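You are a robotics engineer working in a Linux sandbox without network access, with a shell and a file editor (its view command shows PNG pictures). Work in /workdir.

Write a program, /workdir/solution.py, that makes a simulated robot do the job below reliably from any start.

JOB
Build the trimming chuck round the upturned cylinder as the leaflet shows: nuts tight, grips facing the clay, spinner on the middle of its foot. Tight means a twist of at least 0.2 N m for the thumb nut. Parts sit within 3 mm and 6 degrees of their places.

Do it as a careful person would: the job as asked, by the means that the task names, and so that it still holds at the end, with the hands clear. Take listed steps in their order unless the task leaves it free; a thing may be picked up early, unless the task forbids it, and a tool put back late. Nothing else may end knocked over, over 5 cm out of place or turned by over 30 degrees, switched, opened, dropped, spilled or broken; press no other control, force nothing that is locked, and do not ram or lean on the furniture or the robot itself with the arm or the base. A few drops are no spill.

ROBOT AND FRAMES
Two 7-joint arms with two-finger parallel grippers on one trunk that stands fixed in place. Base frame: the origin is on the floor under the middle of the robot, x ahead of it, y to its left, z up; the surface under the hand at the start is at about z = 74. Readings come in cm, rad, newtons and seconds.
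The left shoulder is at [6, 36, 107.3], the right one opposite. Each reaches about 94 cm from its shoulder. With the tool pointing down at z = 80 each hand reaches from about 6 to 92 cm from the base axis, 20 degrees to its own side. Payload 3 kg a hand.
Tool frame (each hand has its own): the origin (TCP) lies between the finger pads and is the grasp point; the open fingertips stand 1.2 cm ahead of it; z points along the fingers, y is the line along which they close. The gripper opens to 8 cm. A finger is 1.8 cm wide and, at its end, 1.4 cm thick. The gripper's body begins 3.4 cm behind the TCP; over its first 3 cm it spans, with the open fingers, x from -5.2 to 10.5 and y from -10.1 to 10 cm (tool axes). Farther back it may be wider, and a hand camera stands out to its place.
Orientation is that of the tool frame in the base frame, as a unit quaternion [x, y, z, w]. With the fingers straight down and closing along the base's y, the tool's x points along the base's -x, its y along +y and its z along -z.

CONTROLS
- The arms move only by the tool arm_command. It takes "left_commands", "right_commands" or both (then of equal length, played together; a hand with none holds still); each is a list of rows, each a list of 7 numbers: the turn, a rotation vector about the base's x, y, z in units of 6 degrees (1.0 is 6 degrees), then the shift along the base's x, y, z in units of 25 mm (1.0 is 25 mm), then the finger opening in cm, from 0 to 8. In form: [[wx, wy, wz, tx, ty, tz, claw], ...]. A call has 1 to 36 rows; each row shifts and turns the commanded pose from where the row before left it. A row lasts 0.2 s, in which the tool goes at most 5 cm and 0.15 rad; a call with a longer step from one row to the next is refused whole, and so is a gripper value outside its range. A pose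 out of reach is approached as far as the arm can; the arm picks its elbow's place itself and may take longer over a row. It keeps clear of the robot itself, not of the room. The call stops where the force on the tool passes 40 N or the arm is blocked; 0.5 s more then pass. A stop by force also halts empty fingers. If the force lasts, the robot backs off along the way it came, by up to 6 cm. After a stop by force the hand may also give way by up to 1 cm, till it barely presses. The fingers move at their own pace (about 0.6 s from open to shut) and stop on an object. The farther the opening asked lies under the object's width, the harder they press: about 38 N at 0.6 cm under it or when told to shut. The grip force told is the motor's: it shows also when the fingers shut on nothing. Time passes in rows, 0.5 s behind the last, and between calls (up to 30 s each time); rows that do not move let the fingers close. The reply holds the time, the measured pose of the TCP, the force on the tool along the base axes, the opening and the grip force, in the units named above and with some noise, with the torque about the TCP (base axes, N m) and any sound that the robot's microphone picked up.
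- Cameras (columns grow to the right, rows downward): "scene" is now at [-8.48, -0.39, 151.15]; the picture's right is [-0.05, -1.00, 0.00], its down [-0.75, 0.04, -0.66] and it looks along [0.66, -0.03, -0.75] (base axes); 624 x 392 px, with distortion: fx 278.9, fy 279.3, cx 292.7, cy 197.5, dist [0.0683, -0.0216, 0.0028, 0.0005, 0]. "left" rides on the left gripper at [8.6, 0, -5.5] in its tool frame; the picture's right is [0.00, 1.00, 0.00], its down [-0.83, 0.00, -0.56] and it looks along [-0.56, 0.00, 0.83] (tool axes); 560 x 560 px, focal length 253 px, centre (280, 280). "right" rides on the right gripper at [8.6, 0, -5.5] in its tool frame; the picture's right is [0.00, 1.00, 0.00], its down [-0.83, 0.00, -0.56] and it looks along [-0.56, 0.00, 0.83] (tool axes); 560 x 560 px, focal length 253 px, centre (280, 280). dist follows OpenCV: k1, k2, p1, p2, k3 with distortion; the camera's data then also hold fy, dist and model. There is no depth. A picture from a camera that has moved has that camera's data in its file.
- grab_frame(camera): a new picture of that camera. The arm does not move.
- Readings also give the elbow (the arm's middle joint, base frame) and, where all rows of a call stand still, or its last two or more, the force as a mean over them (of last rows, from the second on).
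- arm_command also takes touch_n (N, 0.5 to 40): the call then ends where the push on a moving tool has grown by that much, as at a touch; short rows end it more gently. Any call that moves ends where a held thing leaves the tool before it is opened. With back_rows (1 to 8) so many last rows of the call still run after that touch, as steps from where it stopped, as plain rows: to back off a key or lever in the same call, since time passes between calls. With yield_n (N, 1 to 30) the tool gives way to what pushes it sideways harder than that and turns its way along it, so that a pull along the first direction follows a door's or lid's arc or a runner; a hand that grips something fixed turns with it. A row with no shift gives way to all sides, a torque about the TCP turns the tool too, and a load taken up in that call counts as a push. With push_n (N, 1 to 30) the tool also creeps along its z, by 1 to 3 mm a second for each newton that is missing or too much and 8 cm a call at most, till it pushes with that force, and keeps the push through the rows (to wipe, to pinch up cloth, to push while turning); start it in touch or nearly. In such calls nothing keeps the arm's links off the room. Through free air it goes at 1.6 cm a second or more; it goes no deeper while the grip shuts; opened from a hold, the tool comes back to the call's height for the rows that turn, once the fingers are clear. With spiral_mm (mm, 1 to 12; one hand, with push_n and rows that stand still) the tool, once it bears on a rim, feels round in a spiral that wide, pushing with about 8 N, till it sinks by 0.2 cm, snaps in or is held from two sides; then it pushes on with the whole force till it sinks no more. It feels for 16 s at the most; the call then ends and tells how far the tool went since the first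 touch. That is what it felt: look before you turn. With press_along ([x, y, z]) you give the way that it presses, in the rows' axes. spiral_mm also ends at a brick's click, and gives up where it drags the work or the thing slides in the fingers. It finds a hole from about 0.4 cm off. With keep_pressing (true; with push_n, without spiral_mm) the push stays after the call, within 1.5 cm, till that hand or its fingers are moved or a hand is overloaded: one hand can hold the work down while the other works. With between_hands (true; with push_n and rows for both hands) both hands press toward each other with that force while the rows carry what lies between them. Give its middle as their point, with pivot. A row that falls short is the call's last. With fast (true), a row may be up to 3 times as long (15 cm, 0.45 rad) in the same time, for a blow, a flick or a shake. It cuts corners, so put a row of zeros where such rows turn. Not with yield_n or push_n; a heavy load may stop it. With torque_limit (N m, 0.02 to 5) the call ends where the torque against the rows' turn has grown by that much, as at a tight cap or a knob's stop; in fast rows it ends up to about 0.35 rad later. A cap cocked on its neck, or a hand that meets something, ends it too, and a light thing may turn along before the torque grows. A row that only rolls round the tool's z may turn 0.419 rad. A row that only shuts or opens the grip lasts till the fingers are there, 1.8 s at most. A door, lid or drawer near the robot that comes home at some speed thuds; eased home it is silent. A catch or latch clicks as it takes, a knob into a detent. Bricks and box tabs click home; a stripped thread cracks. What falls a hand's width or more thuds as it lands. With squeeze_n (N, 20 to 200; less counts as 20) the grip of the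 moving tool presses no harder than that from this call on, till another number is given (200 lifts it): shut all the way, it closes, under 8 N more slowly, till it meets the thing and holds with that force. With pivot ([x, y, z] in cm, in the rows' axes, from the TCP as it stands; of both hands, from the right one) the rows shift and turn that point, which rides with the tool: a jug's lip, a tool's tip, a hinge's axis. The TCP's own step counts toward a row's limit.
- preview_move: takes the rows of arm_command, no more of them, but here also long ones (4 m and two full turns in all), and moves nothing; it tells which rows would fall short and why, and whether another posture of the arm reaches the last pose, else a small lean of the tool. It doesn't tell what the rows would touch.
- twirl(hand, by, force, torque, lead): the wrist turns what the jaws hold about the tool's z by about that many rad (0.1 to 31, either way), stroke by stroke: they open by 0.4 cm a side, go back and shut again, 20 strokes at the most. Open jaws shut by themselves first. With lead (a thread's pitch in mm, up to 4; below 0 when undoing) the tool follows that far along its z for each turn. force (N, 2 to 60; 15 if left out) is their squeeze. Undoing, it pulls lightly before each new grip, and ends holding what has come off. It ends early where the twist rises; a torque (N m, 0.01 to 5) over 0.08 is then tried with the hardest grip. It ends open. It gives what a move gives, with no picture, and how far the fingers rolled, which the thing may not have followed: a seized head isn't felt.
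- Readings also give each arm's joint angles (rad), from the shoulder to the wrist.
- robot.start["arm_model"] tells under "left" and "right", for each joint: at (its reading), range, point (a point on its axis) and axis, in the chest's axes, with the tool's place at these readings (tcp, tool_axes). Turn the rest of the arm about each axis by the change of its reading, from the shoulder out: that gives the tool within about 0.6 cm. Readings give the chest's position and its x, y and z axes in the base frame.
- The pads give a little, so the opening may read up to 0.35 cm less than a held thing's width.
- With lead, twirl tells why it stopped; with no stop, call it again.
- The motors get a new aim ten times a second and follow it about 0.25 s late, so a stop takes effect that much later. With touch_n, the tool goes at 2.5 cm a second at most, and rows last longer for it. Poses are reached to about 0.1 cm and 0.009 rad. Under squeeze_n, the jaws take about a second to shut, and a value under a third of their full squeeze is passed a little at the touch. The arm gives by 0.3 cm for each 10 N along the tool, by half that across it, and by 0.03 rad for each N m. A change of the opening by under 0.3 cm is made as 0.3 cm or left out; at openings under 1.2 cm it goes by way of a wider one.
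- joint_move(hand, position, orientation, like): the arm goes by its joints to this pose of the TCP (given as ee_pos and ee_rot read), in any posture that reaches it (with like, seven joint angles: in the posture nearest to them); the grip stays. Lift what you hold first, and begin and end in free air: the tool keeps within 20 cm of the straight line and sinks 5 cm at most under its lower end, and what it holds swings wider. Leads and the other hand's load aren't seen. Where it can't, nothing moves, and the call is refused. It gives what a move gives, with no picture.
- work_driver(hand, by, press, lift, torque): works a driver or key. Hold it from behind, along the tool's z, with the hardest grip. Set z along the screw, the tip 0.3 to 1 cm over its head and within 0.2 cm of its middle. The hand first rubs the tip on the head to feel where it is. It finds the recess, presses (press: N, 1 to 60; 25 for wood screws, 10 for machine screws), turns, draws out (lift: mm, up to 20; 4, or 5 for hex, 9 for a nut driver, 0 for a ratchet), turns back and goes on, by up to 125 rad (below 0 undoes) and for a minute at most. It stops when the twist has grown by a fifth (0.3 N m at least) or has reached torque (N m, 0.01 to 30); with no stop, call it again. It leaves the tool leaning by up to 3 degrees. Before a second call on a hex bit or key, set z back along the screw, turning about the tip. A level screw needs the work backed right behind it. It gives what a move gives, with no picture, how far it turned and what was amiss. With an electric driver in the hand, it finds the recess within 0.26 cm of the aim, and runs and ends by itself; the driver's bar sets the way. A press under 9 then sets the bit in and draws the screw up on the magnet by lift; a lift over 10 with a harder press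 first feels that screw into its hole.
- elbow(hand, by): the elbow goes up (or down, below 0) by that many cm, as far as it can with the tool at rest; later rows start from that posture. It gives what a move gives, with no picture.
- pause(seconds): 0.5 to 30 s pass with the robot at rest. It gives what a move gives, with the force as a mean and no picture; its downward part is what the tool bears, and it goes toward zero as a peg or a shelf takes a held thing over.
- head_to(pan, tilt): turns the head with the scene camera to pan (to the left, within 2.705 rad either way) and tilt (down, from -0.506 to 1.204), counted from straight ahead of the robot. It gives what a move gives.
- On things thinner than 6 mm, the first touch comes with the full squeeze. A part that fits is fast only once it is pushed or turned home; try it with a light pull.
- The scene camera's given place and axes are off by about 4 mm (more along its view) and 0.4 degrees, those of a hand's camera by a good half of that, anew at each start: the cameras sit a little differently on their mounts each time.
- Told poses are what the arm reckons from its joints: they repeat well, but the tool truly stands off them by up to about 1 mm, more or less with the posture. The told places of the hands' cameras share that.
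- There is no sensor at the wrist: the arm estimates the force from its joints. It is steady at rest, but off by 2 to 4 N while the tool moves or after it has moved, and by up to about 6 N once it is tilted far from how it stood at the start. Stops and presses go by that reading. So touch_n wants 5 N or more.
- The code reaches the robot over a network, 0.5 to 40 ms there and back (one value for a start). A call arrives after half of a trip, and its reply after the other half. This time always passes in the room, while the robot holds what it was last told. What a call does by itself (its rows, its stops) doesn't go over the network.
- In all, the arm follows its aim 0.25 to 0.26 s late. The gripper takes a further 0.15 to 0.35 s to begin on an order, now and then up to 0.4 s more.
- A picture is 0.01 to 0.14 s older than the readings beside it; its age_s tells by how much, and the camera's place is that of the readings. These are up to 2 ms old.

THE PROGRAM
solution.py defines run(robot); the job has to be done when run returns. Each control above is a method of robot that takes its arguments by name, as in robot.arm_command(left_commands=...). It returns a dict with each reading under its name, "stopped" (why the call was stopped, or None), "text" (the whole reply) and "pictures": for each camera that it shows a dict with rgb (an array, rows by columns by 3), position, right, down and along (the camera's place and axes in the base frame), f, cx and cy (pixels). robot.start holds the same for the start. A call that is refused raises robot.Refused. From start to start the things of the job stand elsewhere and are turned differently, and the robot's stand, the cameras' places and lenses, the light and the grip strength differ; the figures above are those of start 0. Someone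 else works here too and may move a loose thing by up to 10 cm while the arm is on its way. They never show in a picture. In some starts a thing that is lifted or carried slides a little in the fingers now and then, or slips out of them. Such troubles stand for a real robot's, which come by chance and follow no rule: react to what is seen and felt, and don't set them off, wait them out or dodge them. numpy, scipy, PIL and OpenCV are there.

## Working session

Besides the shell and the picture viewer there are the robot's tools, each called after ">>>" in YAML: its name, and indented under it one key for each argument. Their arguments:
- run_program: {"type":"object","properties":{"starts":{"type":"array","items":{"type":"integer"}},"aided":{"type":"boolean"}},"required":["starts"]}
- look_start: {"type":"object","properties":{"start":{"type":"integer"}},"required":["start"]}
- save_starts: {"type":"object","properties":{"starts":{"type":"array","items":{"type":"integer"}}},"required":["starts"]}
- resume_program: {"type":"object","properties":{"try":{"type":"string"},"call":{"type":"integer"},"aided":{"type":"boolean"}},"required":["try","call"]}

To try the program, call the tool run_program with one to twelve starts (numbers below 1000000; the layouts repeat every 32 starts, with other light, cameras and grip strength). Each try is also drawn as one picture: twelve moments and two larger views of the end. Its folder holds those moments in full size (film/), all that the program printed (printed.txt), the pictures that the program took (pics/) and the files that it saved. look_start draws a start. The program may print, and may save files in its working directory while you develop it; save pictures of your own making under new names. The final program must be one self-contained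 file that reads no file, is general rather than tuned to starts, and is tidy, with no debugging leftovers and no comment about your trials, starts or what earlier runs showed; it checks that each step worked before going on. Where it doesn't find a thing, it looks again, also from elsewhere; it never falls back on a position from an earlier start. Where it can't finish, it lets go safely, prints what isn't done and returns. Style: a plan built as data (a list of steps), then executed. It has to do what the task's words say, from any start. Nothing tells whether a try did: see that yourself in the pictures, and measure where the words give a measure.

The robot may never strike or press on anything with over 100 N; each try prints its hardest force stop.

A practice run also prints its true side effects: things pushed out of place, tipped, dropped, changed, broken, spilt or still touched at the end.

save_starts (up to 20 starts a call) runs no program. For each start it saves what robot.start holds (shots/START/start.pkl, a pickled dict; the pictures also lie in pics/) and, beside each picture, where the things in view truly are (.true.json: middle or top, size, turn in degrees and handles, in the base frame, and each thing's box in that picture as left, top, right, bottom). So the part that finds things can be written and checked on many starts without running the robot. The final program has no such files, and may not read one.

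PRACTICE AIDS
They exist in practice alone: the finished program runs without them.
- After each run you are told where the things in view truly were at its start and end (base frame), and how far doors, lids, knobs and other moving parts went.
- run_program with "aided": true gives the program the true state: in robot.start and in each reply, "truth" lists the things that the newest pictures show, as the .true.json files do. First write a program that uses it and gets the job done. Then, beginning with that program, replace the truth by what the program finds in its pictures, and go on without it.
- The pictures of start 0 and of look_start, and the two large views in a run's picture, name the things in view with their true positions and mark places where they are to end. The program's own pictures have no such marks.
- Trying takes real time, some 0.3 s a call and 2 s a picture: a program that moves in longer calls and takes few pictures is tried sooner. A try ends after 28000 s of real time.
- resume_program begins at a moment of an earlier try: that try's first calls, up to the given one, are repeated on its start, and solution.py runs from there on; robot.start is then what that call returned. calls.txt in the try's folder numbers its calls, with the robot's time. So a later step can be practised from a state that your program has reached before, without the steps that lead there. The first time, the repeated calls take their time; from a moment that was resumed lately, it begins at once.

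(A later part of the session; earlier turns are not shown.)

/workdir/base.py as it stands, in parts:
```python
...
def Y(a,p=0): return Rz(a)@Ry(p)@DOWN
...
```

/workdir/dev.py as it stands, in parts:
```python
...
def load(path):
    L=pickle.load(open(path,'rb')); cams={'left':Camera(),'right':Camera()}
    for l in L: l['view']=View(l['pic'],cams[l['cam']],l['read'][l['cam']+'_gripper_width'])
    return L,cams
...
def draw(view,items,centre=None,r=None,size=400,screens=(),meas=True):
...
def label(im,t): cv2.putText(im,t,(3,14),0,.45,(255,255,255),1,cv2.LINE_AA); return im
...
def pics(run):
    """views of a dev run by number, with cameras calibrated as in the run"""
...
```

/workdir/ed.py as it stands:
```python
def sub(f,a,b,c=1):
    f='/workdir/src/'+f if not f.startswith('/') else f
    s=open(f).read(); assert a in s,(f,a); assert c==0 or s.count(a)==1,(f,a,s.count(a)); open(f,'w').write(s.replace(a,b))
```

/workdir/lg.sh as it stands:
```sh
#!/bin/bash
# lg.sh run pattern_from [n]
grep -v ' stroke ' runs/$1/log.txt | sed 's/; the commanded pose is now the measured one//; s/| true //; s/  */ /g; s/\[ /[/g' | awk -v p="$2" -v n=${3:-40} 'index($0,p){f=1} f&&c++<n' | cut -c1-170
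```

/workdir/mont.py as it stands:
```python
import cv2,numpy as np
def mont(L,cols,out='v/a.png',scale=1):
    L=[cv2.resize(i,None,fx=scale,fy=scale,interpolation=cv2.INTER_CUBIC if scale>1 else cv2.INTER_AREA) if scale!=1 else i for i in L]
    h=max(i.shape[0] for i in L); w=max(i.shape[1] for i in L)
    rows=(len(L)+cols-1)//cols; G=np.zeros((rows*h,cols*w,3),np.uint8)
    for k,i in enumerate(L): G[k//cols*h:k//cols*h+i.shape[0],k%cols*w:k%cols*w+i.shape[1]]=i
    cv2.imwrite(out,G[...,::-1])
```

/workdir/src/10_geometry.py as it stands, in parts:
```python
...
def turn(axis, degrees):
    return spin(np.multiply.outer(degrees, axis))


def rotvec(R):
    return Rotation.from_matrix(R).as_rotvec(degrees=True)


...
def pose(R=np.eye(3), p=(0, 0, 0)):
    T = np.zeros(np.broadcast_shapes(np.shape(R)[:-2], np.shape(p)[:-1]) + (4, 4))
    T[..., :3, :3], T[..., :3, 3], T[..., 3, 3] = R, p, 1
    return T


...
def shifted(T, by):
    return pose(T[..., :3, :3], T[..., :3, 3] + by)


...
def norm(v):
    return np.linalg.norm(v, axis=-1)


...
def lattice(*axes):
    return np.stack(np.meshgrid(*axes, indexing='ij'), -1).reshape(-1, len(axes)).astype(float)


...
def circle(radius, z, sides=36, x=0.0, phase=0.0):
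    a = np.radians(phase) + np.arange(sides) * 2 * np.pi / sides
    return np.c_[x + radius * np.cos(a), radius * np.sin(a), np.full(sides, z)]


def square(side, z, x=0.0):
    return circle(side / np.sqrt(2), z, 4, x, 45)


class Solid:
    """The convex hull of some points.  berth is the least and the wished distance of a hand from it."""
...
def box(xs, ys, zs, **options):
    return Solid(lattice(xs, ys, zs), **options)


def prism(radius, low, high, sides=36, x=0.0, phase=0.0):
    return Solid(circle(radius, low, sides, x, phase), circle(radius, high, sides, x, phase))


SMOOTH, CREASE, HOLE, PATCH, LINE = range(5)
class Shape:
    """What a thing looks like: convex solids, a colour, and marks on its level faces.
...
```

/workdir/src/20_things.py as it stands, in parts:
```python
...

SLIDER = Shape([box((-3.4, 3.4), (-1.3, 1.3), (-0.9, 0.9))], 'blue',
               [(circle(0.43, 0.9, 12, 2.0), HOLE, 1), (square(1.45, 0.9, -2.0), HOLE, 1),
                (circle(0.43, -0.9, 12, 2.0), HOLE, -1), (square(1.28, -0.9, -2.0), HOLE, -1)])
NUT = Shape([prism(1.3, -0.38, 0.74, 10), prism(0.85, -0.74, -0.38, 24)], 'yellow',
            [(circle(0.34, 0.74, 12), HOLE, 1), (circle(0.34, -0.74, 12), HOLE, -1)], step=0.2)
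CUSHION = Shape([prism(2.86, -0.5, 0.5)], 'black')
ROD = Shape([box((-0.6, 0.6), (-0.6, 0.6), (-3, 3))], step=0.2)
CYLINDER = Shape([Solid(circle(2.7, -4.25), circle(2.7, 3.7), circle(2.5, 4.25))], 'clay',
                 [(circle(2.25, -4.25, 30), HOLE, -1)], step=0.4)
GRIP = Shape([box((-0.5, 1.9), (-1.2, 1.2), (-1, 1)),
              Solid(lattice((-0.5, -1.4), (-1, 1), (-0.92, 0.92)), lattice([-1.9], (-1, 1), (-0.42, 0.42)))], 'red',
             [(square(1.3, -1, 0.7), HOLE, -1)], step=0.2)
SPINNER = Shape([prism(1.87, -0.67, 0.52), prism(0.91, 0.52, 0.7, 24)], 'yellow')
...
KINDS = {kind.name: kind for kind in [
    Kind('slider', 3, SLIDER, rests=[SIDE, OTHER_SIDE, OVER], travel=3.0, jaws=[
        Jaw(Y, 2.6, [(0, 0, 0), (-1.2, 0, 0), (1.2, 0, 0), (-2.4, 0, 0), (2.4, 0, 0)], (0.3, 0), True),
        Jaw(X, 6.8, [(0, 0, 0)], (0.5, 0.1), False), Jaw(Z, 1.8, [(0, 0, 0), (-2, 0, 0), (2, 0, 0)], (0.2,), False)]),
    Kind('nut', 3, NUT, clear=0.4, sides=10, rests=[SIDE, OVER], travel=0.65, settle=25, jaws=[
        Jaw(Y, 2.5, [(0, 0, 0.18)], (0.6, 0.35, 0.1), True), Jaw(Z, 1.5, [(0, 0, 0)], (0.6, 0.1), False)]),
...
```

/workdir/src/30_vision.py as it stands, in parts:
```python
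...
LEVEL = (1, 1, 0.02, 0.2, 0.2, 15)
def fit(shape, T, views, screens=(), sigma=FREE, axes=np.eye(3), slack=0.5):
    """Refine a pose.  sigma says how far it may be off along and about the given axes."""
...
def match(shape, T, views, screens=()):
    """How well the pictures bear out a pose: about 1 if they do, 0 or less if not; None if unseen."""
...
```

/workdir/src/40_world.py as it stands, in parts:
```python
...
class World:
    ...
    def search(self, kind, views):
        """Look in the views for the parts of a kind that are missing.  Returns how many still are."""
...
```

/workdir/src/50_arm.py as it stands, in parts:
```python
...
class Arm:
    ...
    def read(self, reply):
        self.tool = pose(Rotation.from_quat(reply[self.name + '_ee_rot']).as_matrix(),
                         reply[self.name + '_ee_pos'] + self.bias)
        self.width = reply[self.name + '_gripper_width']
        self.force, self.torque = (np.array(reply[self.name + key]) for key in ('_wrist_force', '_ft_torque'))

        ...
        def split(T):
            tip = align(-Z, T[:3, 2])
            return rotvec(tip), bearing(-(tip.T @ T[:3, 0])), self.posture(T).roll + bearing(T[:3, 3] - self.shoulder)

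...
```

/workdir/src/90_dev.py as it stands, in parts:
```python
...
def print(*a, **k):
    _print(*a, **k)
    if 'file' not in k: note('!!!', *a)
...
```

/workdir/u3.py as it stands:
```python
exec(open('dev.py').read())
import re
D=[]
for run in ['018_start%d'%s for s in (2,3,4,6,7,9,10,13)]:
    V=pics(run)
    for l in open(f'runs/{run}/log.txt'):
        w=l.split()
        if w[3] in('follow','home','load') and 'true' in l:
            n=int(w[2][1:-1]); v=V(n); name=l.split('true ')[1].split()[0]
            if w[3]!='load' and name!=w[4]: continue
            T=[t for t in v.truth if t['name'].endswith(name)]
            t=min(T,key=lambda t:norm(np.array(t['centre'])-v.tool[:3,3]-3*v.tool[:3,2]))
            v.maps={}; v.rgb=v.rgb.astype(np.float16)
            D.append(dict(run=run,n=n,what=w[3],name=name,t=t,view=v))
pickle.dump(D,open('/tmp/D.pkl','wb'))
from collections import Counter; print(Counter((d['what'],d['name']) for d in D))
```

View /workdir/v/a.png

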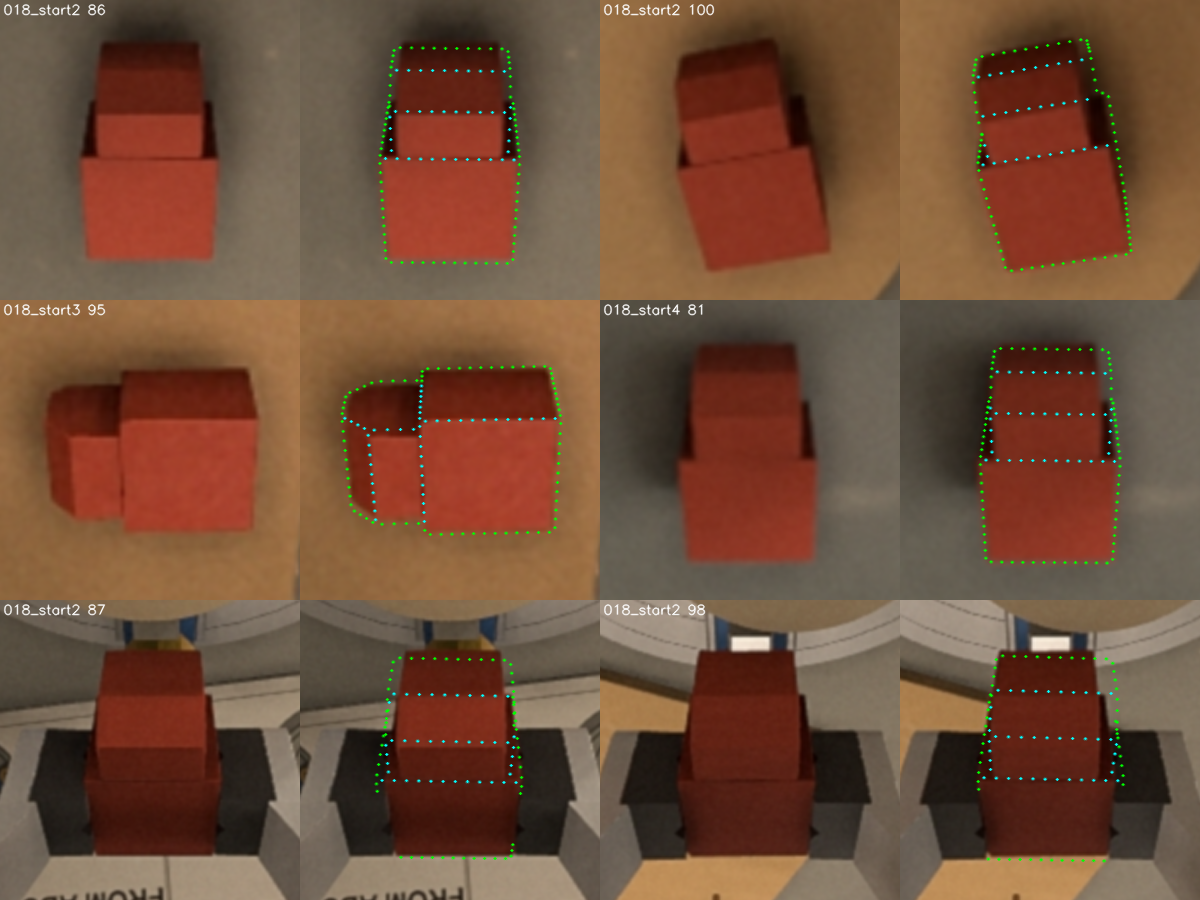

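```bash
cd /workdir; rm /tmp/D.pkl; sed -i "s/v.rgb=v.rgb.astype(np.float16)/v.rgb=v.rgb.round().astype(np.uint8)/; s#pickle.dump(D,open('/tmp/D.pkl','wb'))#[pickle.dump([d for d in D if d['name']==k],open(f'/tmp/D_{k}.pkl','wb')) for k in KINDS]#" u3.py; python3 u3.py >/dev/null
cat > u4.py <<'E'
exec(open('dev.py').read())
def data(k):
    D=pickle.load(open(f'/tmp/D_{k}.pkl','rb'))
    for d in D: d['view'].rgb=d['view'].rgb.astype(np.float32)
    return D
def tp(d): return pose(turn(Z,d['t']['yaw']+18*(d['name']=='nut')),d['t']['centre'])
def ground_of(d,h): return min((74,74.9),key=lambda g:abs(g+h-d['t']['centre'][2]))
def tune(build,p0,G,h,rounds=2,step=.04):
    p=dict(p0); Ts=[tp(d) for d in G]
    def score(p,keep=False):
        S=build(**p); out=[]
        for k,d in enumerate(G):
            T=Ts[k].copy(); T[2,3]=ground_of(d,h(p))+h(p)
            T=fit(S,T,[d['view']],(),(1,1,.001,.01,.01,5),slack=.2); out.append(match(S,T,[d['view']]) or 0)
            if keep: Ts[k]=T
        return np.mean(out)
    for r in range(rounds):
        for k in p:
            s0=score(p,True); a,b=(score({**p,k:p[k]+e}) for e in(-step,step))
            c=a-2*s0+b; p[k]=round(p[k]+(np.clip(step*(a-b)/(2*c),-1.5*step,1.5*step) if c<0 else step*np.sign(b-a)),3)
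        print(round(score(p,True),3),p,flush=True)
    S=build(**p); dz=[(fit(S,T,[d['view']])-T)[2,3] for T,d in zip(Ts,G)]
    print('free dz',np.mean(dz).round(2),np.std(dz).round(2),'xy err',np.mean([(T-tp(d))[:2,3]@T[:2,:2] for T,d in zip(Ts,G)],0))
def flat(k,h,n=20):
    G=[d for d in data(k) if d['what']=='follow' and d['t']['tilt']==0 and abs(ground_of(d,h)+h-d['t']['centre'][2])<.07 and norm(np.array(d['t']['centre'])-d['view'].tool[:3,3])<11]
    return G[::max(1,len(G)//n)]
E
cat > u5.py <<'E'
exec(open('u4.py').read())
k=sys.argv[1]
if k=='grip':
    def B(x0,x1,w,h,nx,cx,nw,nh,th): return Shape([box((x0,x1),(-w,w),(-h,h)),Solid(lattice((x0,cx),(-nw,nw),(-nh,nh)),lattice([nx],(-nw,nw),(-th,th)))],'red',step=.2)
    tune(B,dict(w=1.15,nw=.92,x0=-.5,x1=1.87,h=1,nx=-1.9,cx=-1.4,nh=.92,th=.42),flat(k,1),lambda p:p['h'],3)
if k=='slider':
    def B(l,w,h,r,q,qx,rx): return Shape([box((-l,l),(-w,w),(-h,h))],'blue',[(circle(r,h,12,rx),HOLE,1),(square(q,h,-qx),HOLE,1)])
    tune(B,dict(l=3.4,w=1.3,h=.9,r=.43,q=1.45,qx=2.,rx=2.),flat(k,.9),lambda p:p['h'],3)
if k=='nut':
    def B(r,h,b,br,hr): return Shape([prism(r,b,h,10),prism(br,-h,b,24)],'yellow',[(circle(hr,h,12),HOLE,1)],step=.2)
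    tune(B,dict(r=1.3,h=.74,b=-.38,br=.85,hr=.34),flat(k,.72),lambda p:p['h'],3,.03)
if k=='cushion':
    def B(r,h): return Shape([prism(r,-h,h)],'black')
    tune(B,dict(r=2.86,h=.5),flat(k,.5),lambda p:p['h'],3)
if k=='cylinder':
    def B(r,h,t,tr): return Shape([Solid(circle(r,-h),circle(r,t),circle(tr,h))],'clay',step=.4)
    tune(B,dict(r=2.7,h=4.25,t=3.7,tr=2.5),flat(k,4.22),lambda p:p['h'],3)
E
(python3 u5.py grip; python3 u5.py cushion) > /tmp/o1 2>&1 & (python3 u5.py slider;  python3 u5.py nut; python3 u5.py cylinder) > /tmp/o2 2>&1; wait; sed 's/np.float64//g' /tmp/o1 /tmp/o2
```

```text
0.941 {'w': (1.194), 'nw': (0.889), 'x0': (-0.461), 'x1': (1.847), 'h': (0.97), 'nx': (-1.93), 'cx': (-1.34), 'nh': (0.96), 'th': (0.48)}
0.961 {'w': (1.185), 'nw': (0.894), 'x0': (-0.489), 'x1': (1.871), 'h': (0.972), 'nx': (-1.903), 'cx': (-1.344), 'nh': (0.962), 'th': (0.464)}
0.98 {'w': (1.182), 'nw': (0.894), 'x0': (-0.429), 'x1': (1.899), 'h': (0.973), 'nx': (-1.901), 'cx': (-1.339), 'nh': (0.967), 'th': (0.475)}
free dz 0.04 0.09 xy err [-0.03 -0.03]
0.61 {'r': (2.84), 'h': (0.466)}
0.673 {'r': (2.854), 'h': (0.448)}
0.71 {'r': (2.864), 'h': (0.434)}
free dz 0.06 0.05 xy err [-0.    0.02]
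0.838 {'l': (3.34), 'w': (1.267), 'h': (0.902), 'r': (0.481), 'q': (1.449), 'qx': (1.955), 'rx': (1.985)}
0.859 {'l': (3.346), 'w': (1.273), 'h': (0.896), 'r': (0.456), 'q': (1.44), 'qx': (1.969), 'rx': (1.982)}
0.862 {'l': (3.353), 'w': (1.275), 'h': (0.891), 'r': (0.455), 'q': (1.441), 'qx': (1.97), 'rx': (1.987)}
free dz 0.02 0.06 xy err [-0.01 -0.02]
0.936 {'r': (1.287), 'h': (0.738), 'b': (-0.379), 'br': (0.846), 'hr': (0.35)}
0.937 {'r': (1.287), 'h': (0.74), 'b': (-0.379), 'br': (0.843), 'hr': (0.349)}
0.937 {'r': (1.287), 'h': (0.739), 'b': (-0.381), 'br': (0.813), 'hr': (0.349)}
free dz 0.02 0.07 xy err [-0.03 -0.01]
0.546 {'r': (2.675), 'h': (4.225), 't': (3.74), 'tr': (2.5)}
0.559 {'r': (2.684), 'h': (4.219), 't': (3.76), 'tr': (2.502)}
0.562 {'r': (2.687), 'h': (4.216), 't': (3.738), 'tr': (2.505)}
free dz 0.01 0.06 xy err [-0.04  0.02]
```

```bash
cd /workdir; python3 - <<'E'
from ed import sub
sub('20_things.py','box((-3.4, 3.4), (-1.3, 1.3), (-0.9, 0.9))','box((-3.35, 3.35), (-1.275, 1.275), (-0.9, 0.9))')
sub('20_things.py','(circle(0.43, 0.9, 12, 2.0), HOLE, 1), (square(1.45, 0.9, -2.0), HOLE, 1)','(circle(0.45, 0.9, 12, 2.0), HOLE, 1), (square(1.44, 0.9, -1.98), HOLE, 1)')
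sub('20_things.py','prism(1.3, -0.38, 0.74, 10)','prism(1.287, -0.38, 0.74, 10)')
sub('20_things.py','prism(2.86, -0.5, 0.5)','prism(2.865, -0.45, 0.45)')
sub('20_things.py','Solid(circle(2.7, -4.25), circle(2.7, 3.7), circle(2.5, 4.25))','Solid(circle(2.69, -4.22), circle(2.69, 3.74), circle(2.5, 4.22))')
sub('20_things.py','circle(2.25, -4.25, 30)','circle(2.25, -4.22, 30)')
sub('20_things.py','''box((-0.5, 1.9), (-1.2, 1.2), (-1, 1)),
              Solid(lattice((-0.5, -1.4), (-1, 1), (-0.92, 0.92)), lattice([-1.9], (-1, 1), (-0.42, 0.42)))], 'red',
             [(square(1.3, -1, 0.7), HOLE, -1)]''','''box((-0.46, 1.9), (-1.18, 1.18), (-0.98, 0.98)),
              Solid(lattice((-0.46, -1.34), (-0.9, 0.9), (-0.97, 0.97)), lattice([-1.9], (-0.9, 0.9), (-0.47, 0.47)))],
             'red', [(square(1.3, -0.98, 0.72), HOLE, -1)]''')
E
cat > u6.py <<'E'
exec(open('dev.py').read())
import re
for run in sys.argv[1:]:
    V=pics(run); out=[]; fresh=False
    for l in open(f'runs/{run}/log.txt'):
        v=[np.array(x.split(),float) for x in re.findall(r'\[([-\d. ]+)\]',l)]
        y=re.search(r'yaw (\S+)/',l)
        if '] follow' in l and y: fe,fy=v[0],float(y[1])
        if 'gripped' in l: fresh=True
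        if '] load' in l and fresh and y:
            fresh=False; R=V(int(l.split()[2][1:-1])).tool[:3,:3]
            e=v[0]-v[2]@R+(turn(Z,float(y[1])-fy)@fe)@R
            out.append(f"{l.split('true ')[1][:3]} {e[0]:+.2f},{e[2]:+.2f}")
    print(run,' '.join(out))
E
python3 u6.py 014_start6 018_start{2,3,4,6,7,9,10,13}
```

```text
014_start6 sli -0.04,-0.06 sli -0.12,-0.04 sli -0.02,+0.05 nut +0.04,-0.05 nut -0.08,+0.01
018_start2 sli +0.01,-0.01 sli -0.06,-0.08 sli +0.02,+0.09 nut +0.08,-0.10 nut +0.07,-0.16 nut -0.01,-0.08 cus -0.09,+0.01 cus -0.04,-0.06 cus -0.14,-0.11 rod +0.10,-0.06 rod +0.01,+0.03 rod +0.05,-0.06 cyl +0.02,-0.00 gri -0.03,+0.02 gri +0.12,-0.22 gri -0.07,+0.04 gri -0.05,-0.10 gri +0.01,-0.08 spi +0.15,-0.09
018_start3 sli +0.08,-0.01 sli +0.13,-0.02 sli +0.15,-0.00 nut -0.06,-0.06 nut -0.02,-0.06 nut -0.04,-0.14 cus +0.01,-0.13 rod +0.10,+0.03
018_start4 sli +0.02,+0.06 sli +0.07,-0.07 sli +0.06,-0.05 nut -0.03,-0.09 nut +0.10,-0.09 nut +0.05,-0.04 cus +0.02,+0.01 rod -0.06,+0.01 rod -0.00,+0.03 rod +0.07,-0.08 cyl +0.00,-0.01 gri +0.22,+0.03 gri +0.03,-0.01 gri -0.18,+0.24 spi -0.06,-0.02
018_start6 sli +0.03,+0.03 sli -0.07,-0.09 sli -0.06,-0.03 nut -0.04,-0.08 nut -0.10,-0.00 nut +0.02,-0.04 cus -0.01,-0.10
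018_start7 sli -0.09,-0.03 sli +0.02,-0.02 sli +0.18,+0.05 nut +0.03,-0.07 nut -0.17,+0.03 nut -0.01,-0.06 cus -0.03,-0.05
018_start9 sli +0.03,+0.02 sli +0.04,-0.04 sli -0.02,+0.05 nut +0.04,+0.06 nut +0.02,-0.08 nut +0.13,-0.11 cus +0.08,+0.11 cus +0.02,+0.09 cus -0.32,-0.22 cus -0.60,-0.22 rod +0.12,+0.08 rod -0.05,-0.01 rod +0.02,+0.03 cyl -0.07,+0.05 gri +0.00,-0.02 gri -0.09,+0.22 gri +0.05,-0.13 gri +0.01,+0.01 gri -0.10,-0.03 gri +0.08,-0.09 gri +0.03,-0.04 gri +0.10,-0.10 gri -0.15,-0.01 gri -0.06,-0.00 gri +0.06,-0.09 gri -0.05,+0.02 gri -0.06,-0.03 gri -0.03,+0.05 gri -0.04,-0.05
018_start10 sli +0.02,-0.08 sli -0.04,-0.04 sli +0.00,-0.01 nut +0.01,-0.01 nut +0.06,+0.02
018_start13 sli +0.08,-0.07 sli +0.00,-0.02 sli -0.06,+0.05 nut -0.13,-0.05 nut +0.02,-0.05 nut -0.05,+0.02 cus +0.07,+0.06 cus +0.07,-0.01
```

```bash
cd /workdir; cat > u7.py <<'E'
exec(open('u4.py').read())
for k in sys.argv[1:]:
    S=KINDS[k].shape; rows=[]
    for d in data(k):
        if d['what']!='load' or d['t']['tilt']>3: continue
        v=d['view']; A=v.tool[:3,:3]; T0=tp(d)
        c=(T0[:3,3]-v.tool[:3,3])@A; T0=shifted(T0,-c[1]*A[:,1])
        ps=[]
        for s in ((.5,.05,.5,1,10,1),(.3,.05,.004,.2,.05,.5),(.5,.05,.5,.2,.05,.5)):
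            T=fit(S,T0,[v],(),s,A,.4); ps+=[match(S,T,[v]) or -1,*((T-T0)[:3,3]@A)[[0,2]],(rotvec(T[:3,:3]@T0[:3,:3].T)@A)[1]]
        rows.append(ps)
    rows=np.array(rows); print(k,len(rows)); print(' mean',rows.mean(0)); print(' std ',rows.std(0)); print(' max ',np.abs(rows).max(0))
E
python3 u7.py slider nut cushion rod cylinder grip spinner
```

```text
slider 27
 mean [0.75 0.05 0.07 0.14 0.48 0.12 0.   0.   0.72 0.04 0.07 0.  ]
 std  [0.06 0.05 0.06 0.37 0.21 0.07 0.   0.01 0.05 0.05 0.06 0.01]
 max  [0.86 0.13 0.19 1.05 0.76 0.28 0.   0.01 0.8  0.13 0.18 0.02]
nut 31
 mean [ 1.08  0.11  0.04 -0.19  0.98  0.17  0.   -0.    1.06  0.13  0.03 -0.  ]
 std  [0.1  0.07 0.06 0.89 0.11 0.08 0.   0.   0.09 0.05 0.06 0.  ]
 max  [1.26 0.25 0.15 1.89 1.22 0.28 0.   0.01 1.28 0.23 0.13 0.  ]
cushion 10
 mean [ 0.66 -0.19  0.27 -1.39  0.11  0.06  0.    0.    0.46 -0.12  0.19 -0.  ]
 std  [0.1  0.08 0.06 1.58 0.1  0.08 0.   0.   0.16 0.1  0.08 0.  ]
 max  [0.77 0.35 0.37 5.02 0.28 0.17 0.   0.01 0.75 0.26 0.33 0.01]
rod 15
 mean [ 0.55 -0.1   0.11 -0.03  0.42  0.06  0.   -0.    0.48 -0.07  0.09 -0.  ]
 std  [0.08 0.18 0.1  1.72 0.08 0.12 0.   0.   0.07 0.18 0.12 0.  ]
 max  [0.7  0.52 0.36 2.57 0.55 0.23 0.   0.01 0.56 0.34 0.36 0.  ]
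cylinder 3
 mean [ 0.49 -0.08  0.    0.29  0.24 -0.06 -0.   -0.01  0.4  -0.07  0.   -0.  ]
 std  [0.07 0.02 0.06 0.31 0.13 0.07 0.   0.01 0.06 0.02 0.06 0.01]
 max  [0.56 0.09 0.08 0.6  0.41 0.13 0.   0.02 0.47 0.08 0.09 0.01]
grip 14
 mean [ 0.86 -0.23  0.15 -0.93  0.51 -0.01  0.   -0.    0.75 -0.17  0.12 -0.  ]
 std  [0.19 0.12 0.1  1.07 0.13 0.07 0.   0.   0.21 0.22 0.17 0.  ]
 max  [1.19 0.35 0.27 2.27 0.76 0.14 0.   0.01 1.08 0.45 0.29 0.  ]
spinner 2
 mean [ 0.71 -0.21  0.11  1.32  0.35 -0.04  0.    0.    0.66 -0.27  0.16  0.  ]
 std  [0.02 0.02 0.02 0.48 0.07 0.05 0.   0.   0.03 0.04 0.04 0.  ]
 max  [0.74 0.23 0.13 1.8  0.43 0.09 0.   0.   0.69 0.31 0.19 0.  ]
```

```bash
cd /workdir; cat > u8.py <<'E'
exec(open('u4.py').read())
R=data('rod'); ims=[]
for d in [d for d in R if d['what']=='load'][::4][:4]+[d for d in R if d['what']=='home'][::3][:4]:
    ims+=[label(draw(d['view'],[],np.array(d['t']['centre'])+Z,4,300),f"{d['run']} {d['n']}")]
del R
V=pics('018_start9')
for n in (114,118,119,121):
    v=V(n); t=min([t for t in v.truth if 'grip' in t['name']],key=lambda t:norm(np.array(t['centre'])-v.tool[:3,3]))
    ims.append(label(draw(v,[],t['centre'],3,300),f"{n} tilt {t['tilt']}"))
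mont(ims,4)
E
rm v/a.png; python3 u8.py
```

```text
(no output)
```

View /workdir/v/a.png

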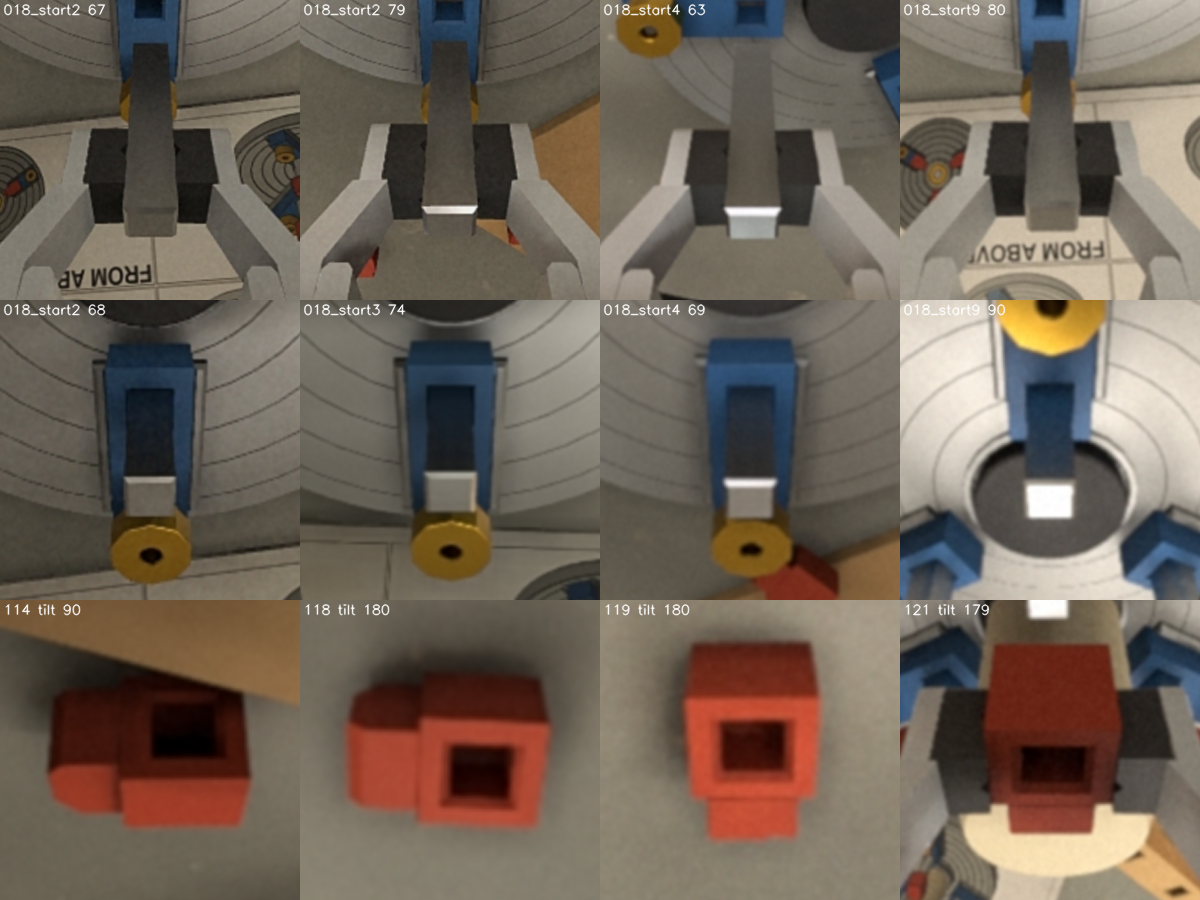

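```bash
cd /workdir; cat > u8.py <<'E'
exec(open('u4.py').read())
R=[d for d in data('slider') if d['what']=='follow' and norm(np.array(d['t']['centre'])-d['view'].tool[:3,3])<7]; ims=[]
for d in R[::3][:8]:
    ims+=[label(draw(d['view'],[],np.array(d['t']['centre']),4.5,300),f"{d['run']} {d['n']}")]
mont(ims,4)
E
rm v/a.png; python3 u8.py; ls v pics | head -40
```

```text
pics:

v:
a.png
b.png
c.png
o1
o2
prof
```

View /workdir/v/a.png

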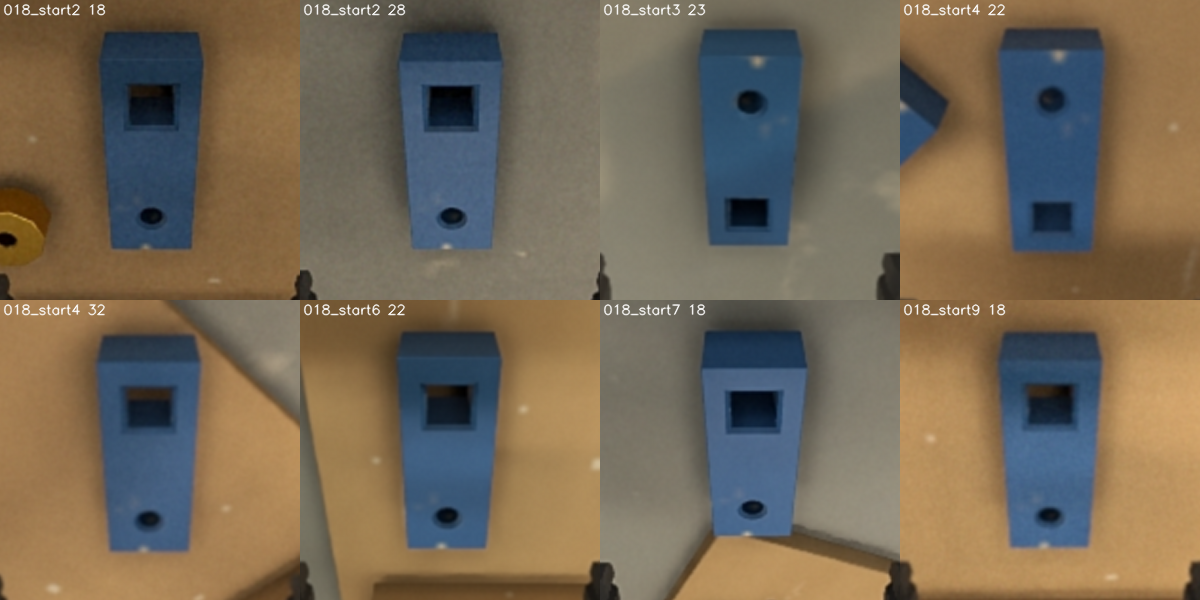

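```bash
cd /workdir; ./lg.sh 018_start13 '===== mount rod 0' 45 | grep -v 'plate [0-9]' | cut -c1-130; cat > u8.py <<'E'
exec(open('dev.py').read())
V=pics('018_start10'); ims=[label(draw(V(n),[],size=400),str(n)) for n in (6,7,53)]
V=pics('018_start9'); ims+=[label(draw(V(n),[],size=400),str(n)) for n in (3,4,105)]
print(V(104).tool,V(105).tool)
mont(ims,3)
E
rm v/a.png; python3 u8.py
```

```text
[693s c355 p70] ===== mount rod 0 
[696s c357 p71] follow rod 0.04 0.03 0.06 rod err [-0.11 0.18 -0.01] yaw -0/-90.0 tilt 0/0
[696s c357 p71] !!! mount rod: the rod is not where it was 
[714s c363 p73] follow rod 0.29 1.73 16.52 cushion err [1.03 1.58 -0.06] yaw 72/69.0 tilt 90/2
[714s c363 p73] !!! mount rod: the way is blocked 
[737s c367 p74] follow rod 0.23 1.69 0.04 cushion err [2.7 1.85 -0.06] yaw 72/69.0 tilt 90/2
[737s c367 p74] !!! mount rod: the way is blocked 
[756s c371 p75] follow rod 0.36 1.84 6.76 slider err [-2.8 1.75 -0.36] yaw 79/-7.0 tilt 90/0
[756s c371 p75] !!! mount rod: the way is blocked 
[773s c375 p76] follow rod 0.57 1.52 18.48 slider err [-1.33 1.37 -0.33] yaw 92/-7.0 tilt 86/0
[780s c377 p77] follow rod 0.2 0.02 0.08 rod err [-0.12 0.19 -0.01] yaw -0/-90.0 tilt 0/0
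[780s c377 p77] move rod left False 5.3 lean 0 False open 3.0 
[785s c379 p78] follow rod 0.16 0.02 0.07 rod err [-0.13 0.18 -0.01] yaw -0/-90.0 tilt 0/0
[793s c386 p78] gripped 1.15 [-0.4 0.4 1.8] 
[795s c387 p78] set down 0 [40. 4. 79.05] 
[819s c396 p79] follow grip 0.74 0.35 1.36 grip err [0.14 0.08 -0.3 ] yaw 105/105.0 tilt 1/0
[819s c396 p79] move grip right False 14.5 lean 32 False open 7.6 
[821s c398 p80] follow grip 0.51 0.4 2.02 grip err [-0.08 -0.07 -0.01] yaw 106/105.0 tilt 0/0
[821s c398 p80] move grip right False 13.2 lean 32 False open 7.6 
[824s c400 p81] follow grip 0.51 0.21 1.93 grip err [0.1 0.02 -0.01] yaw 104/105.0 tilt 0/0
[832s c405 p81] gripped 4.03 [-0.7 0.3 -1.3] 
[834s c406 p81] set down 27 [40.06 16.1 76.44] 
[854s c414 p82] follow grip 0.78 0.09 28.4 grip err [0.08 0.01 -0. ] yaw 122/121.0 tilt 0/0
[854s c414 p82] move grip right False 5.4 lean 0 False open 5.6 
[856s c416 p83] follow grip 0.62 0.26 0.89 grip err [0.15 0.07 -0.24] yaw 121/121.0 tilt 0/0
[856s c416 p83] move grip right False 5.7 lean 0 False open 4.2 
[862s c418 p84] follow grip 0.48 0.24 0.11 grip err [0.05 -0.01 -0.04] yaw 121/121.0 tilt 0/0
[873s c425 p84] gripped 2.21 [-1.3 -0.4 -0.3] 
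[874s c426 p84] set down 0 [39.65 16.61 75.95] 
[889s c434 p85] follow grip 0.56 0.03 2.51 grip err [0.15 -0.02 -0. ] yaw 117/120.0 tilt 0/0
[889s c434 p85] move grip right False 5.2 lean 0 False open 4.2 
[892s c436 p86] follow grip 0.47 0.02 2.57 grip err [0.15 0. -0.01] yaw 120/120.0 tilt 0/0
[902s c443 p86] gripped 2.24 [-0.4 -0.2 0.2] 
[904s c444 p86] set down 0 [39.65 16.61 75.7 ] 
[920s c452 p87] follow grip 0.62 0.07 2.41 grip err [0.17 -0.04 -0. ] yaw 122/120.0 tilt 0/0
[920s c452 p87] move grip right False 5.2 lean 0 False open 4.2 
[922s c454 p88] follow grip 0.52 0.01 0.04 grip err [0.18 -0.03 -0. ] yaw 122/120.0 tilt 0/0
[932s c461 p88] gripped 2.24 [-1.4 0.1 0. ] 
[934s c462 p88] set down 0 [39.65 16.61 75.7 ] 
[950s c470 p89] follow grip 0.53 0.05 2.11 grip err [0.1 -0. -0. ] yaw 122/121.0 tilt 0/0
[950s c470 p89] move grip right False 5.2 lean 0 False open 4.2 
[952s c472 p90] follow grip 0.51 0.02 0.1 grip err [0.08 0.01 -0.01] yaw 122/121.0 tilt 0/0
[962s c479 p90] gripped 2.24 [0.3 0.1 -0.1] 
[964s c480 p90] set down 0 [39.65 16.61 75.7 ] 
[979s c488 p91] follow grip 0.62 0.01 1.99 grip err [0.07 0.09 -0. ] yaw 122/120.0 tilt 0/0
[[ -0.92  -0.39  -0.01  77.97]
 [ -0.39   0.92   0.02 -13.77]
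 [  0.     0.02  -1.    81.6 ]
 [  0.     0.     0.     1.  ]] [[-0.94 -0.34 -0.   39.96]
 [-0.34  0.94 -0.    3.98]
 [ 0.   -0.   -1.   84.  ]
 [ 0.    0.    0.    1.  ]]
```

View /workdir/v/a.png

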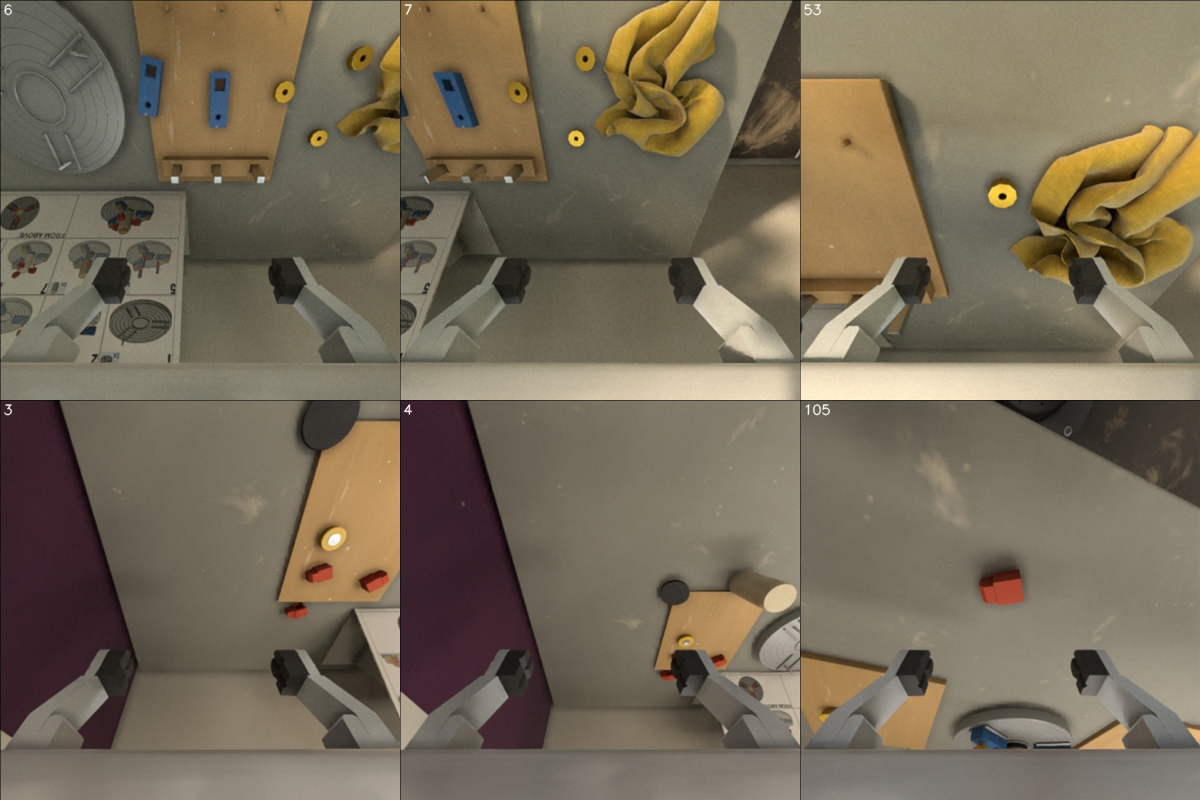

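```bash
cd /workdir; cp base.py solution.py; cat >> solution.py <<'E'
def run(robot):
    b=B(robot); h='right'
    def go(p,yaw,n=1,tag=''):
        p0,R0=b.pose(h); y0=np.degrees(np.arctan2(-R0[1,0],-R0[0,0])); out=[]
        for k in range(1,n+1):
            b.go(h,p0+(np.array(p)-p0)*k/n,Y(y0+(yaw-y0)*k/n),step=4,still=0); out.append([round(v) for v in b.r[h+'_elbow']])
        print(tag,p,yaw,out,np.round(b.r[h+'_joint angles'],1).tolist(),b.r['stopped'] or '')
    b.go('left',[37,42,105],Y(0),step=4)
    go([37,-36,105],0); go([78,-14,90],23,2); go([78,-14,77],23); go([78,-14,90],23); go([40,4,90],20,3); go([40,4,77],20); go([40,4,105],20,2)
    go([37,-36,105],0,5)
    go([40,4,105],20,3); go([40,4,77],20); go([40,4,105],20,2)
    b.r=robot.elbow(hand=h,by=20); print('up',b.r['t'],b.r[h+'_elbow'],b.r['stopped'])
    go([37,-36,105],0,5)
    b.r=robot.elbow(hand=h,by=20); print('up',b.r['t'],b.r[h+'_elbow'],b.r['stopped'])
    go([66,14,100],0,3); go([66,14,100],120,3); go([66,14,100],170,2); go([37,-36,105],0,5)
    go([66,14,100],-70,3);  go([37,-36,105],0,5)
E
```

```text
(no output)
```

>>> run_program:
  starts: [10]

```text
start 10: the program ran to its end; ended at 77 s after 51 calls; force stops 0; side effects: none; picture: runs/019_start10/film.png
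truly, at the start (base frame, cm): chuck plate middle [65.8, -0.6, 76.6], turned -89.0 degrees; chuck slider middle [47.2, 9.0, 74.9], turned 132.0 degrees; chuck rod middle [76.0, 31.0, 77.9], turned -90.0 degrees; rubber grip middle [60.3, -17.0, 75.6], turned -66.0 degrees; chuck slider middle [66.0, 24.5, 75.8], turned 0.0 degrees; chuck rod middle [76.0, 24.5, 77.9], turned -90.0 degrees; rubber grip middle [61.4, -46.7, 75.0], turned -168.0 degrees; chuck slider middle [64.4, 15.0, 75.8], turned -14.0 degrees; chuck rod middle [76.0, 18.0, 77.9], turned -90.0 degrees; rubber grip middle [40.3, -25.2, 75.0], turned 172.0 degrees; rim cushion middle [57.2, -39.6, 75.2], turned -99.0 degrees; leather-hard cylinder middle [78.6, -32.5, 79.1], turned 155.0 degrees; trimming spinner middle [66.5, -33.5, 75.6], turned -90.0 degrees; thumb nut middle [64.9, 33.5, 75.6], turned 24.0 degrees; thumb nut middle [61.2, 43.0, 74.7], turned -8.0 degrees; thumb nut middle [71.4, 41.0, 74.7], turned -31.0 degrees
truly, at the end (base frame, cm): chuck plate middle [65.8, -0.6, 76.6], turned -89.0 degrees; chuck slider middle [47.2, 9.0, 74.9], turned 132.0 degrees; chuck rod middle [76.0, 31.0, 77.9], turned -90.0 degrees; rubber grip middle [60.3, -17.0, 75.6], turned -66.0 degrees; chuck slider middle [66.0, 24.5, 75.8], turned 0.0 degrees; chuck rod middle [76.0, 24.5, 77.9], turned -90.0 degrees; rubber grip middle [61.4, -46.7, 75.0], turned -168.0 degrees; chuck slider middle [64.4, 15.0, 75.8], turned -14.0 degrees; chuck rod middle [76.0, 18.0, 77.9], turned -90.0 degrees; rubber grip middle [40.3, -25.2, 75.0], turned 172.0 degrees; rim cushion middle [57.2, -39.6, 75.2], turned -99.0 degrees; leather-hard cylinder middle [78.6, -32.5, 79.1], turned 155.0 degrees; trimming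 spinner middle [66.5, -33.5, 75.6], turned -90.0 degrees; thumb nut middle [64.9, 33.5, 75.6], turned 24.0 degrees; thumb nut middle [61.2, 43.0, 74.7], turned -8.0 degrees; thumb nut middle [71.4, 41.0, 74.7], turned -31.0 degrees
 [37, -36, 105] 0 [[-10, -35, 136]] [-0.1, -0.8, 0.1, 2.8, 0.0, 1.1, -0.0] 
 [78, -14, 90] 23 [[16, -34, 138], [34, -30, 122]] [0.2, 0.8, 0.2, 1.2, -0.2, 1.1, -0.0] 
 [78, -14, 77] 23 [[37, -29, 116]] [0.2, 1.1, 0.2, 1.2, -0.2, 0.9, -0.0] 
 [78, -14, 90] 23 [[34, -30, 122]] [0.2, 0.8, 0.2, 1.2, -0.1, 1.1, -0.0] 
 [40, 4, 90] 20 [[28, -29, 130], [22, -28, 135], [17, -27, 137]] [0.5, 0.2, 0.4, 2.3, -0.1, 0.6, 0.6] 
 [40, 4, 77] 20 [[24, -21, 131]] [0.6, 0.5, 0.2, 2.3, -0.3, 0.4, 0.7] 
 [40, 4, 105] 20 [[16, -27, 137], [10, -31, 139]] [0.5, -0.1, 0.4, 2.2, 0.0, 1.0, 0.5] 
 [37, -36, 105] 0 [[5, -34, 140], [0, -36, 139], [-4, -38, 138], [-8, -39, 137], [-10, -38, 136]] [0.1, -0.8, -0.1, 2.8, -0.1, 1.1, 0.1] 
 [40, 4, 105] 20 [[-5, -39, 138], [2, -35, 140], [10, -30, 139]] [0.5, -0.0, 0.4, 2.2, 0.0, 1.0, 0.5] 
 [40, 4, 77] 20 [[24, -22, 130]] [0.6, 0.5, 0.2, 2.3, -0.3, 0.4, 0.8] 
 [40, 4, 105] 20 [[17, -27, 137], [10, -30, 139]] [0.4, -0.1, 0.4, 2.2, 0.0, 1.0, 0.5] 
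up 35.8 [9.99, -30.39, 139.21] None
 [37, -36, 105] 0 [[5, -34, 140], [0, -36, 139], [-4, -38, 138], [-8, -38, 137], [-10, -38, 136]] [0.1, -0.8, -0.1, 2.8, -0.1, 1.1, 0.0] 
up 42.3 [-9.69, -37.89, 135.89] None
 [66, 14, 100] 0 [[5, -35, 140], [19, -29, 136], [30, -18, 120]] [0.6, 0.9, 0.2, 0.9, -0.2, 1.4, 0.8] 
 [66, 14, 100] 120 [[30, -18, 120], [31, -19, 120], [31, -19, 119]] [0.5, 1.0, 0.5, 0.8, -0.4, 1.4, -1.3] 
 [66, 14, 100] 170 [[31, -19, 119], [32, -20, 119]] [0.4, 1.0, 0.6, 0.8, -0.5, 1.4, -2.1] 
 [37, -36, 105] 0 [[27, -29, 131], [17, -32, 138], [7, -32, 140], [-3, -30, 138], [-9, -27, 135]] [-0.4, -0.8, 0.4, 2.8, 0.3, 1.1, -0.2] 
 [66, 14, 100] -70 [[2, -27, 138], [24, -35, 135], [31, -20, 119]] [0.4, 1.0, 0.6, 0.8, -0.5, 1.4, 2.1] 
 [37, -36, 105] 0 [[27, -29, 131], [18, -33, 138], [6, -30, 140], [-3, -30, 138], [-10, -30, 136]] [-0.2, -0.8, 0.2, 2.8, 0.2, 1.1, -0.2]
```

```bash
cd /workdir; cat > u9.py <<'E'
exec(open('u4.py').read())
G=[d for d in data('grip') if d['what']=='follow']
def B(q,z=-.98): return Shape(GRIP.solids,'red',[(square(s,zz,.72),HOLE,-1) for s,zz in q],step=.2)
for name,S in [('1.3',B([(1.3,-.98)])),('1.6',B([(1.6,-.98)])),('1.25d',B([(1.25,-.82)])),('1.2',B([(1.2,-.98)])),('1.5',B([(1.5,-.98)]))]:
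    out=[]
    for tilt in (0,180,90):
        rows=[]
        for d in [d for d in G if abs(d['t']['tilt']-tilt)<2][::1 if tilt==90 else 3]:
            rows.append([match(S,fit(S,tp(d)@pose(turn(X,a)),[d['view']],(),LEVEL),[d['view']]) or -1 for a in ((0,180) if tilt!=90 else (90,-90))])
        rows=np.array(rows); e=rows[:,0]-rows[:,1]; out.append(f'{tilt}: best {rows.max(1).mean():.2f} diff {e.min():.2f}..{e.max():.2f}' if tilt!=90 else str(e))
    print(name,*out)
E
python3 u9.py
```

```text
1.3 0: best 0.96 diff 0.04..0.13 180: best 0.74 diff -0.07..0.05 [-0.03 -0.03 -0.05 -0.06 -0.04]
1.6 0: best 0.96 diff 0.07..0.15 180: best 0.75 diff -0.07..0.03 [ 0.06 -0.01  0.04  0.05  0.02]
1.25d 0: best 0.96 diff -0.00..0.00 180: best 0.72 diff -0.00..0.00 [ 0.  0.  0. -0. -0.]
1.2 0: best 0.96 diff 0.05..0.11 180: best 0.77 diff -0.12..-0.00 [-0.05  0.01  0.02 -0.03  0.01]
1.5 0: best 0.96 diff 0.06..0.14 180: best 0.88 diff -0.22..-0.10 [0.1  0.07 0.14 0.12 0.1 ]
```

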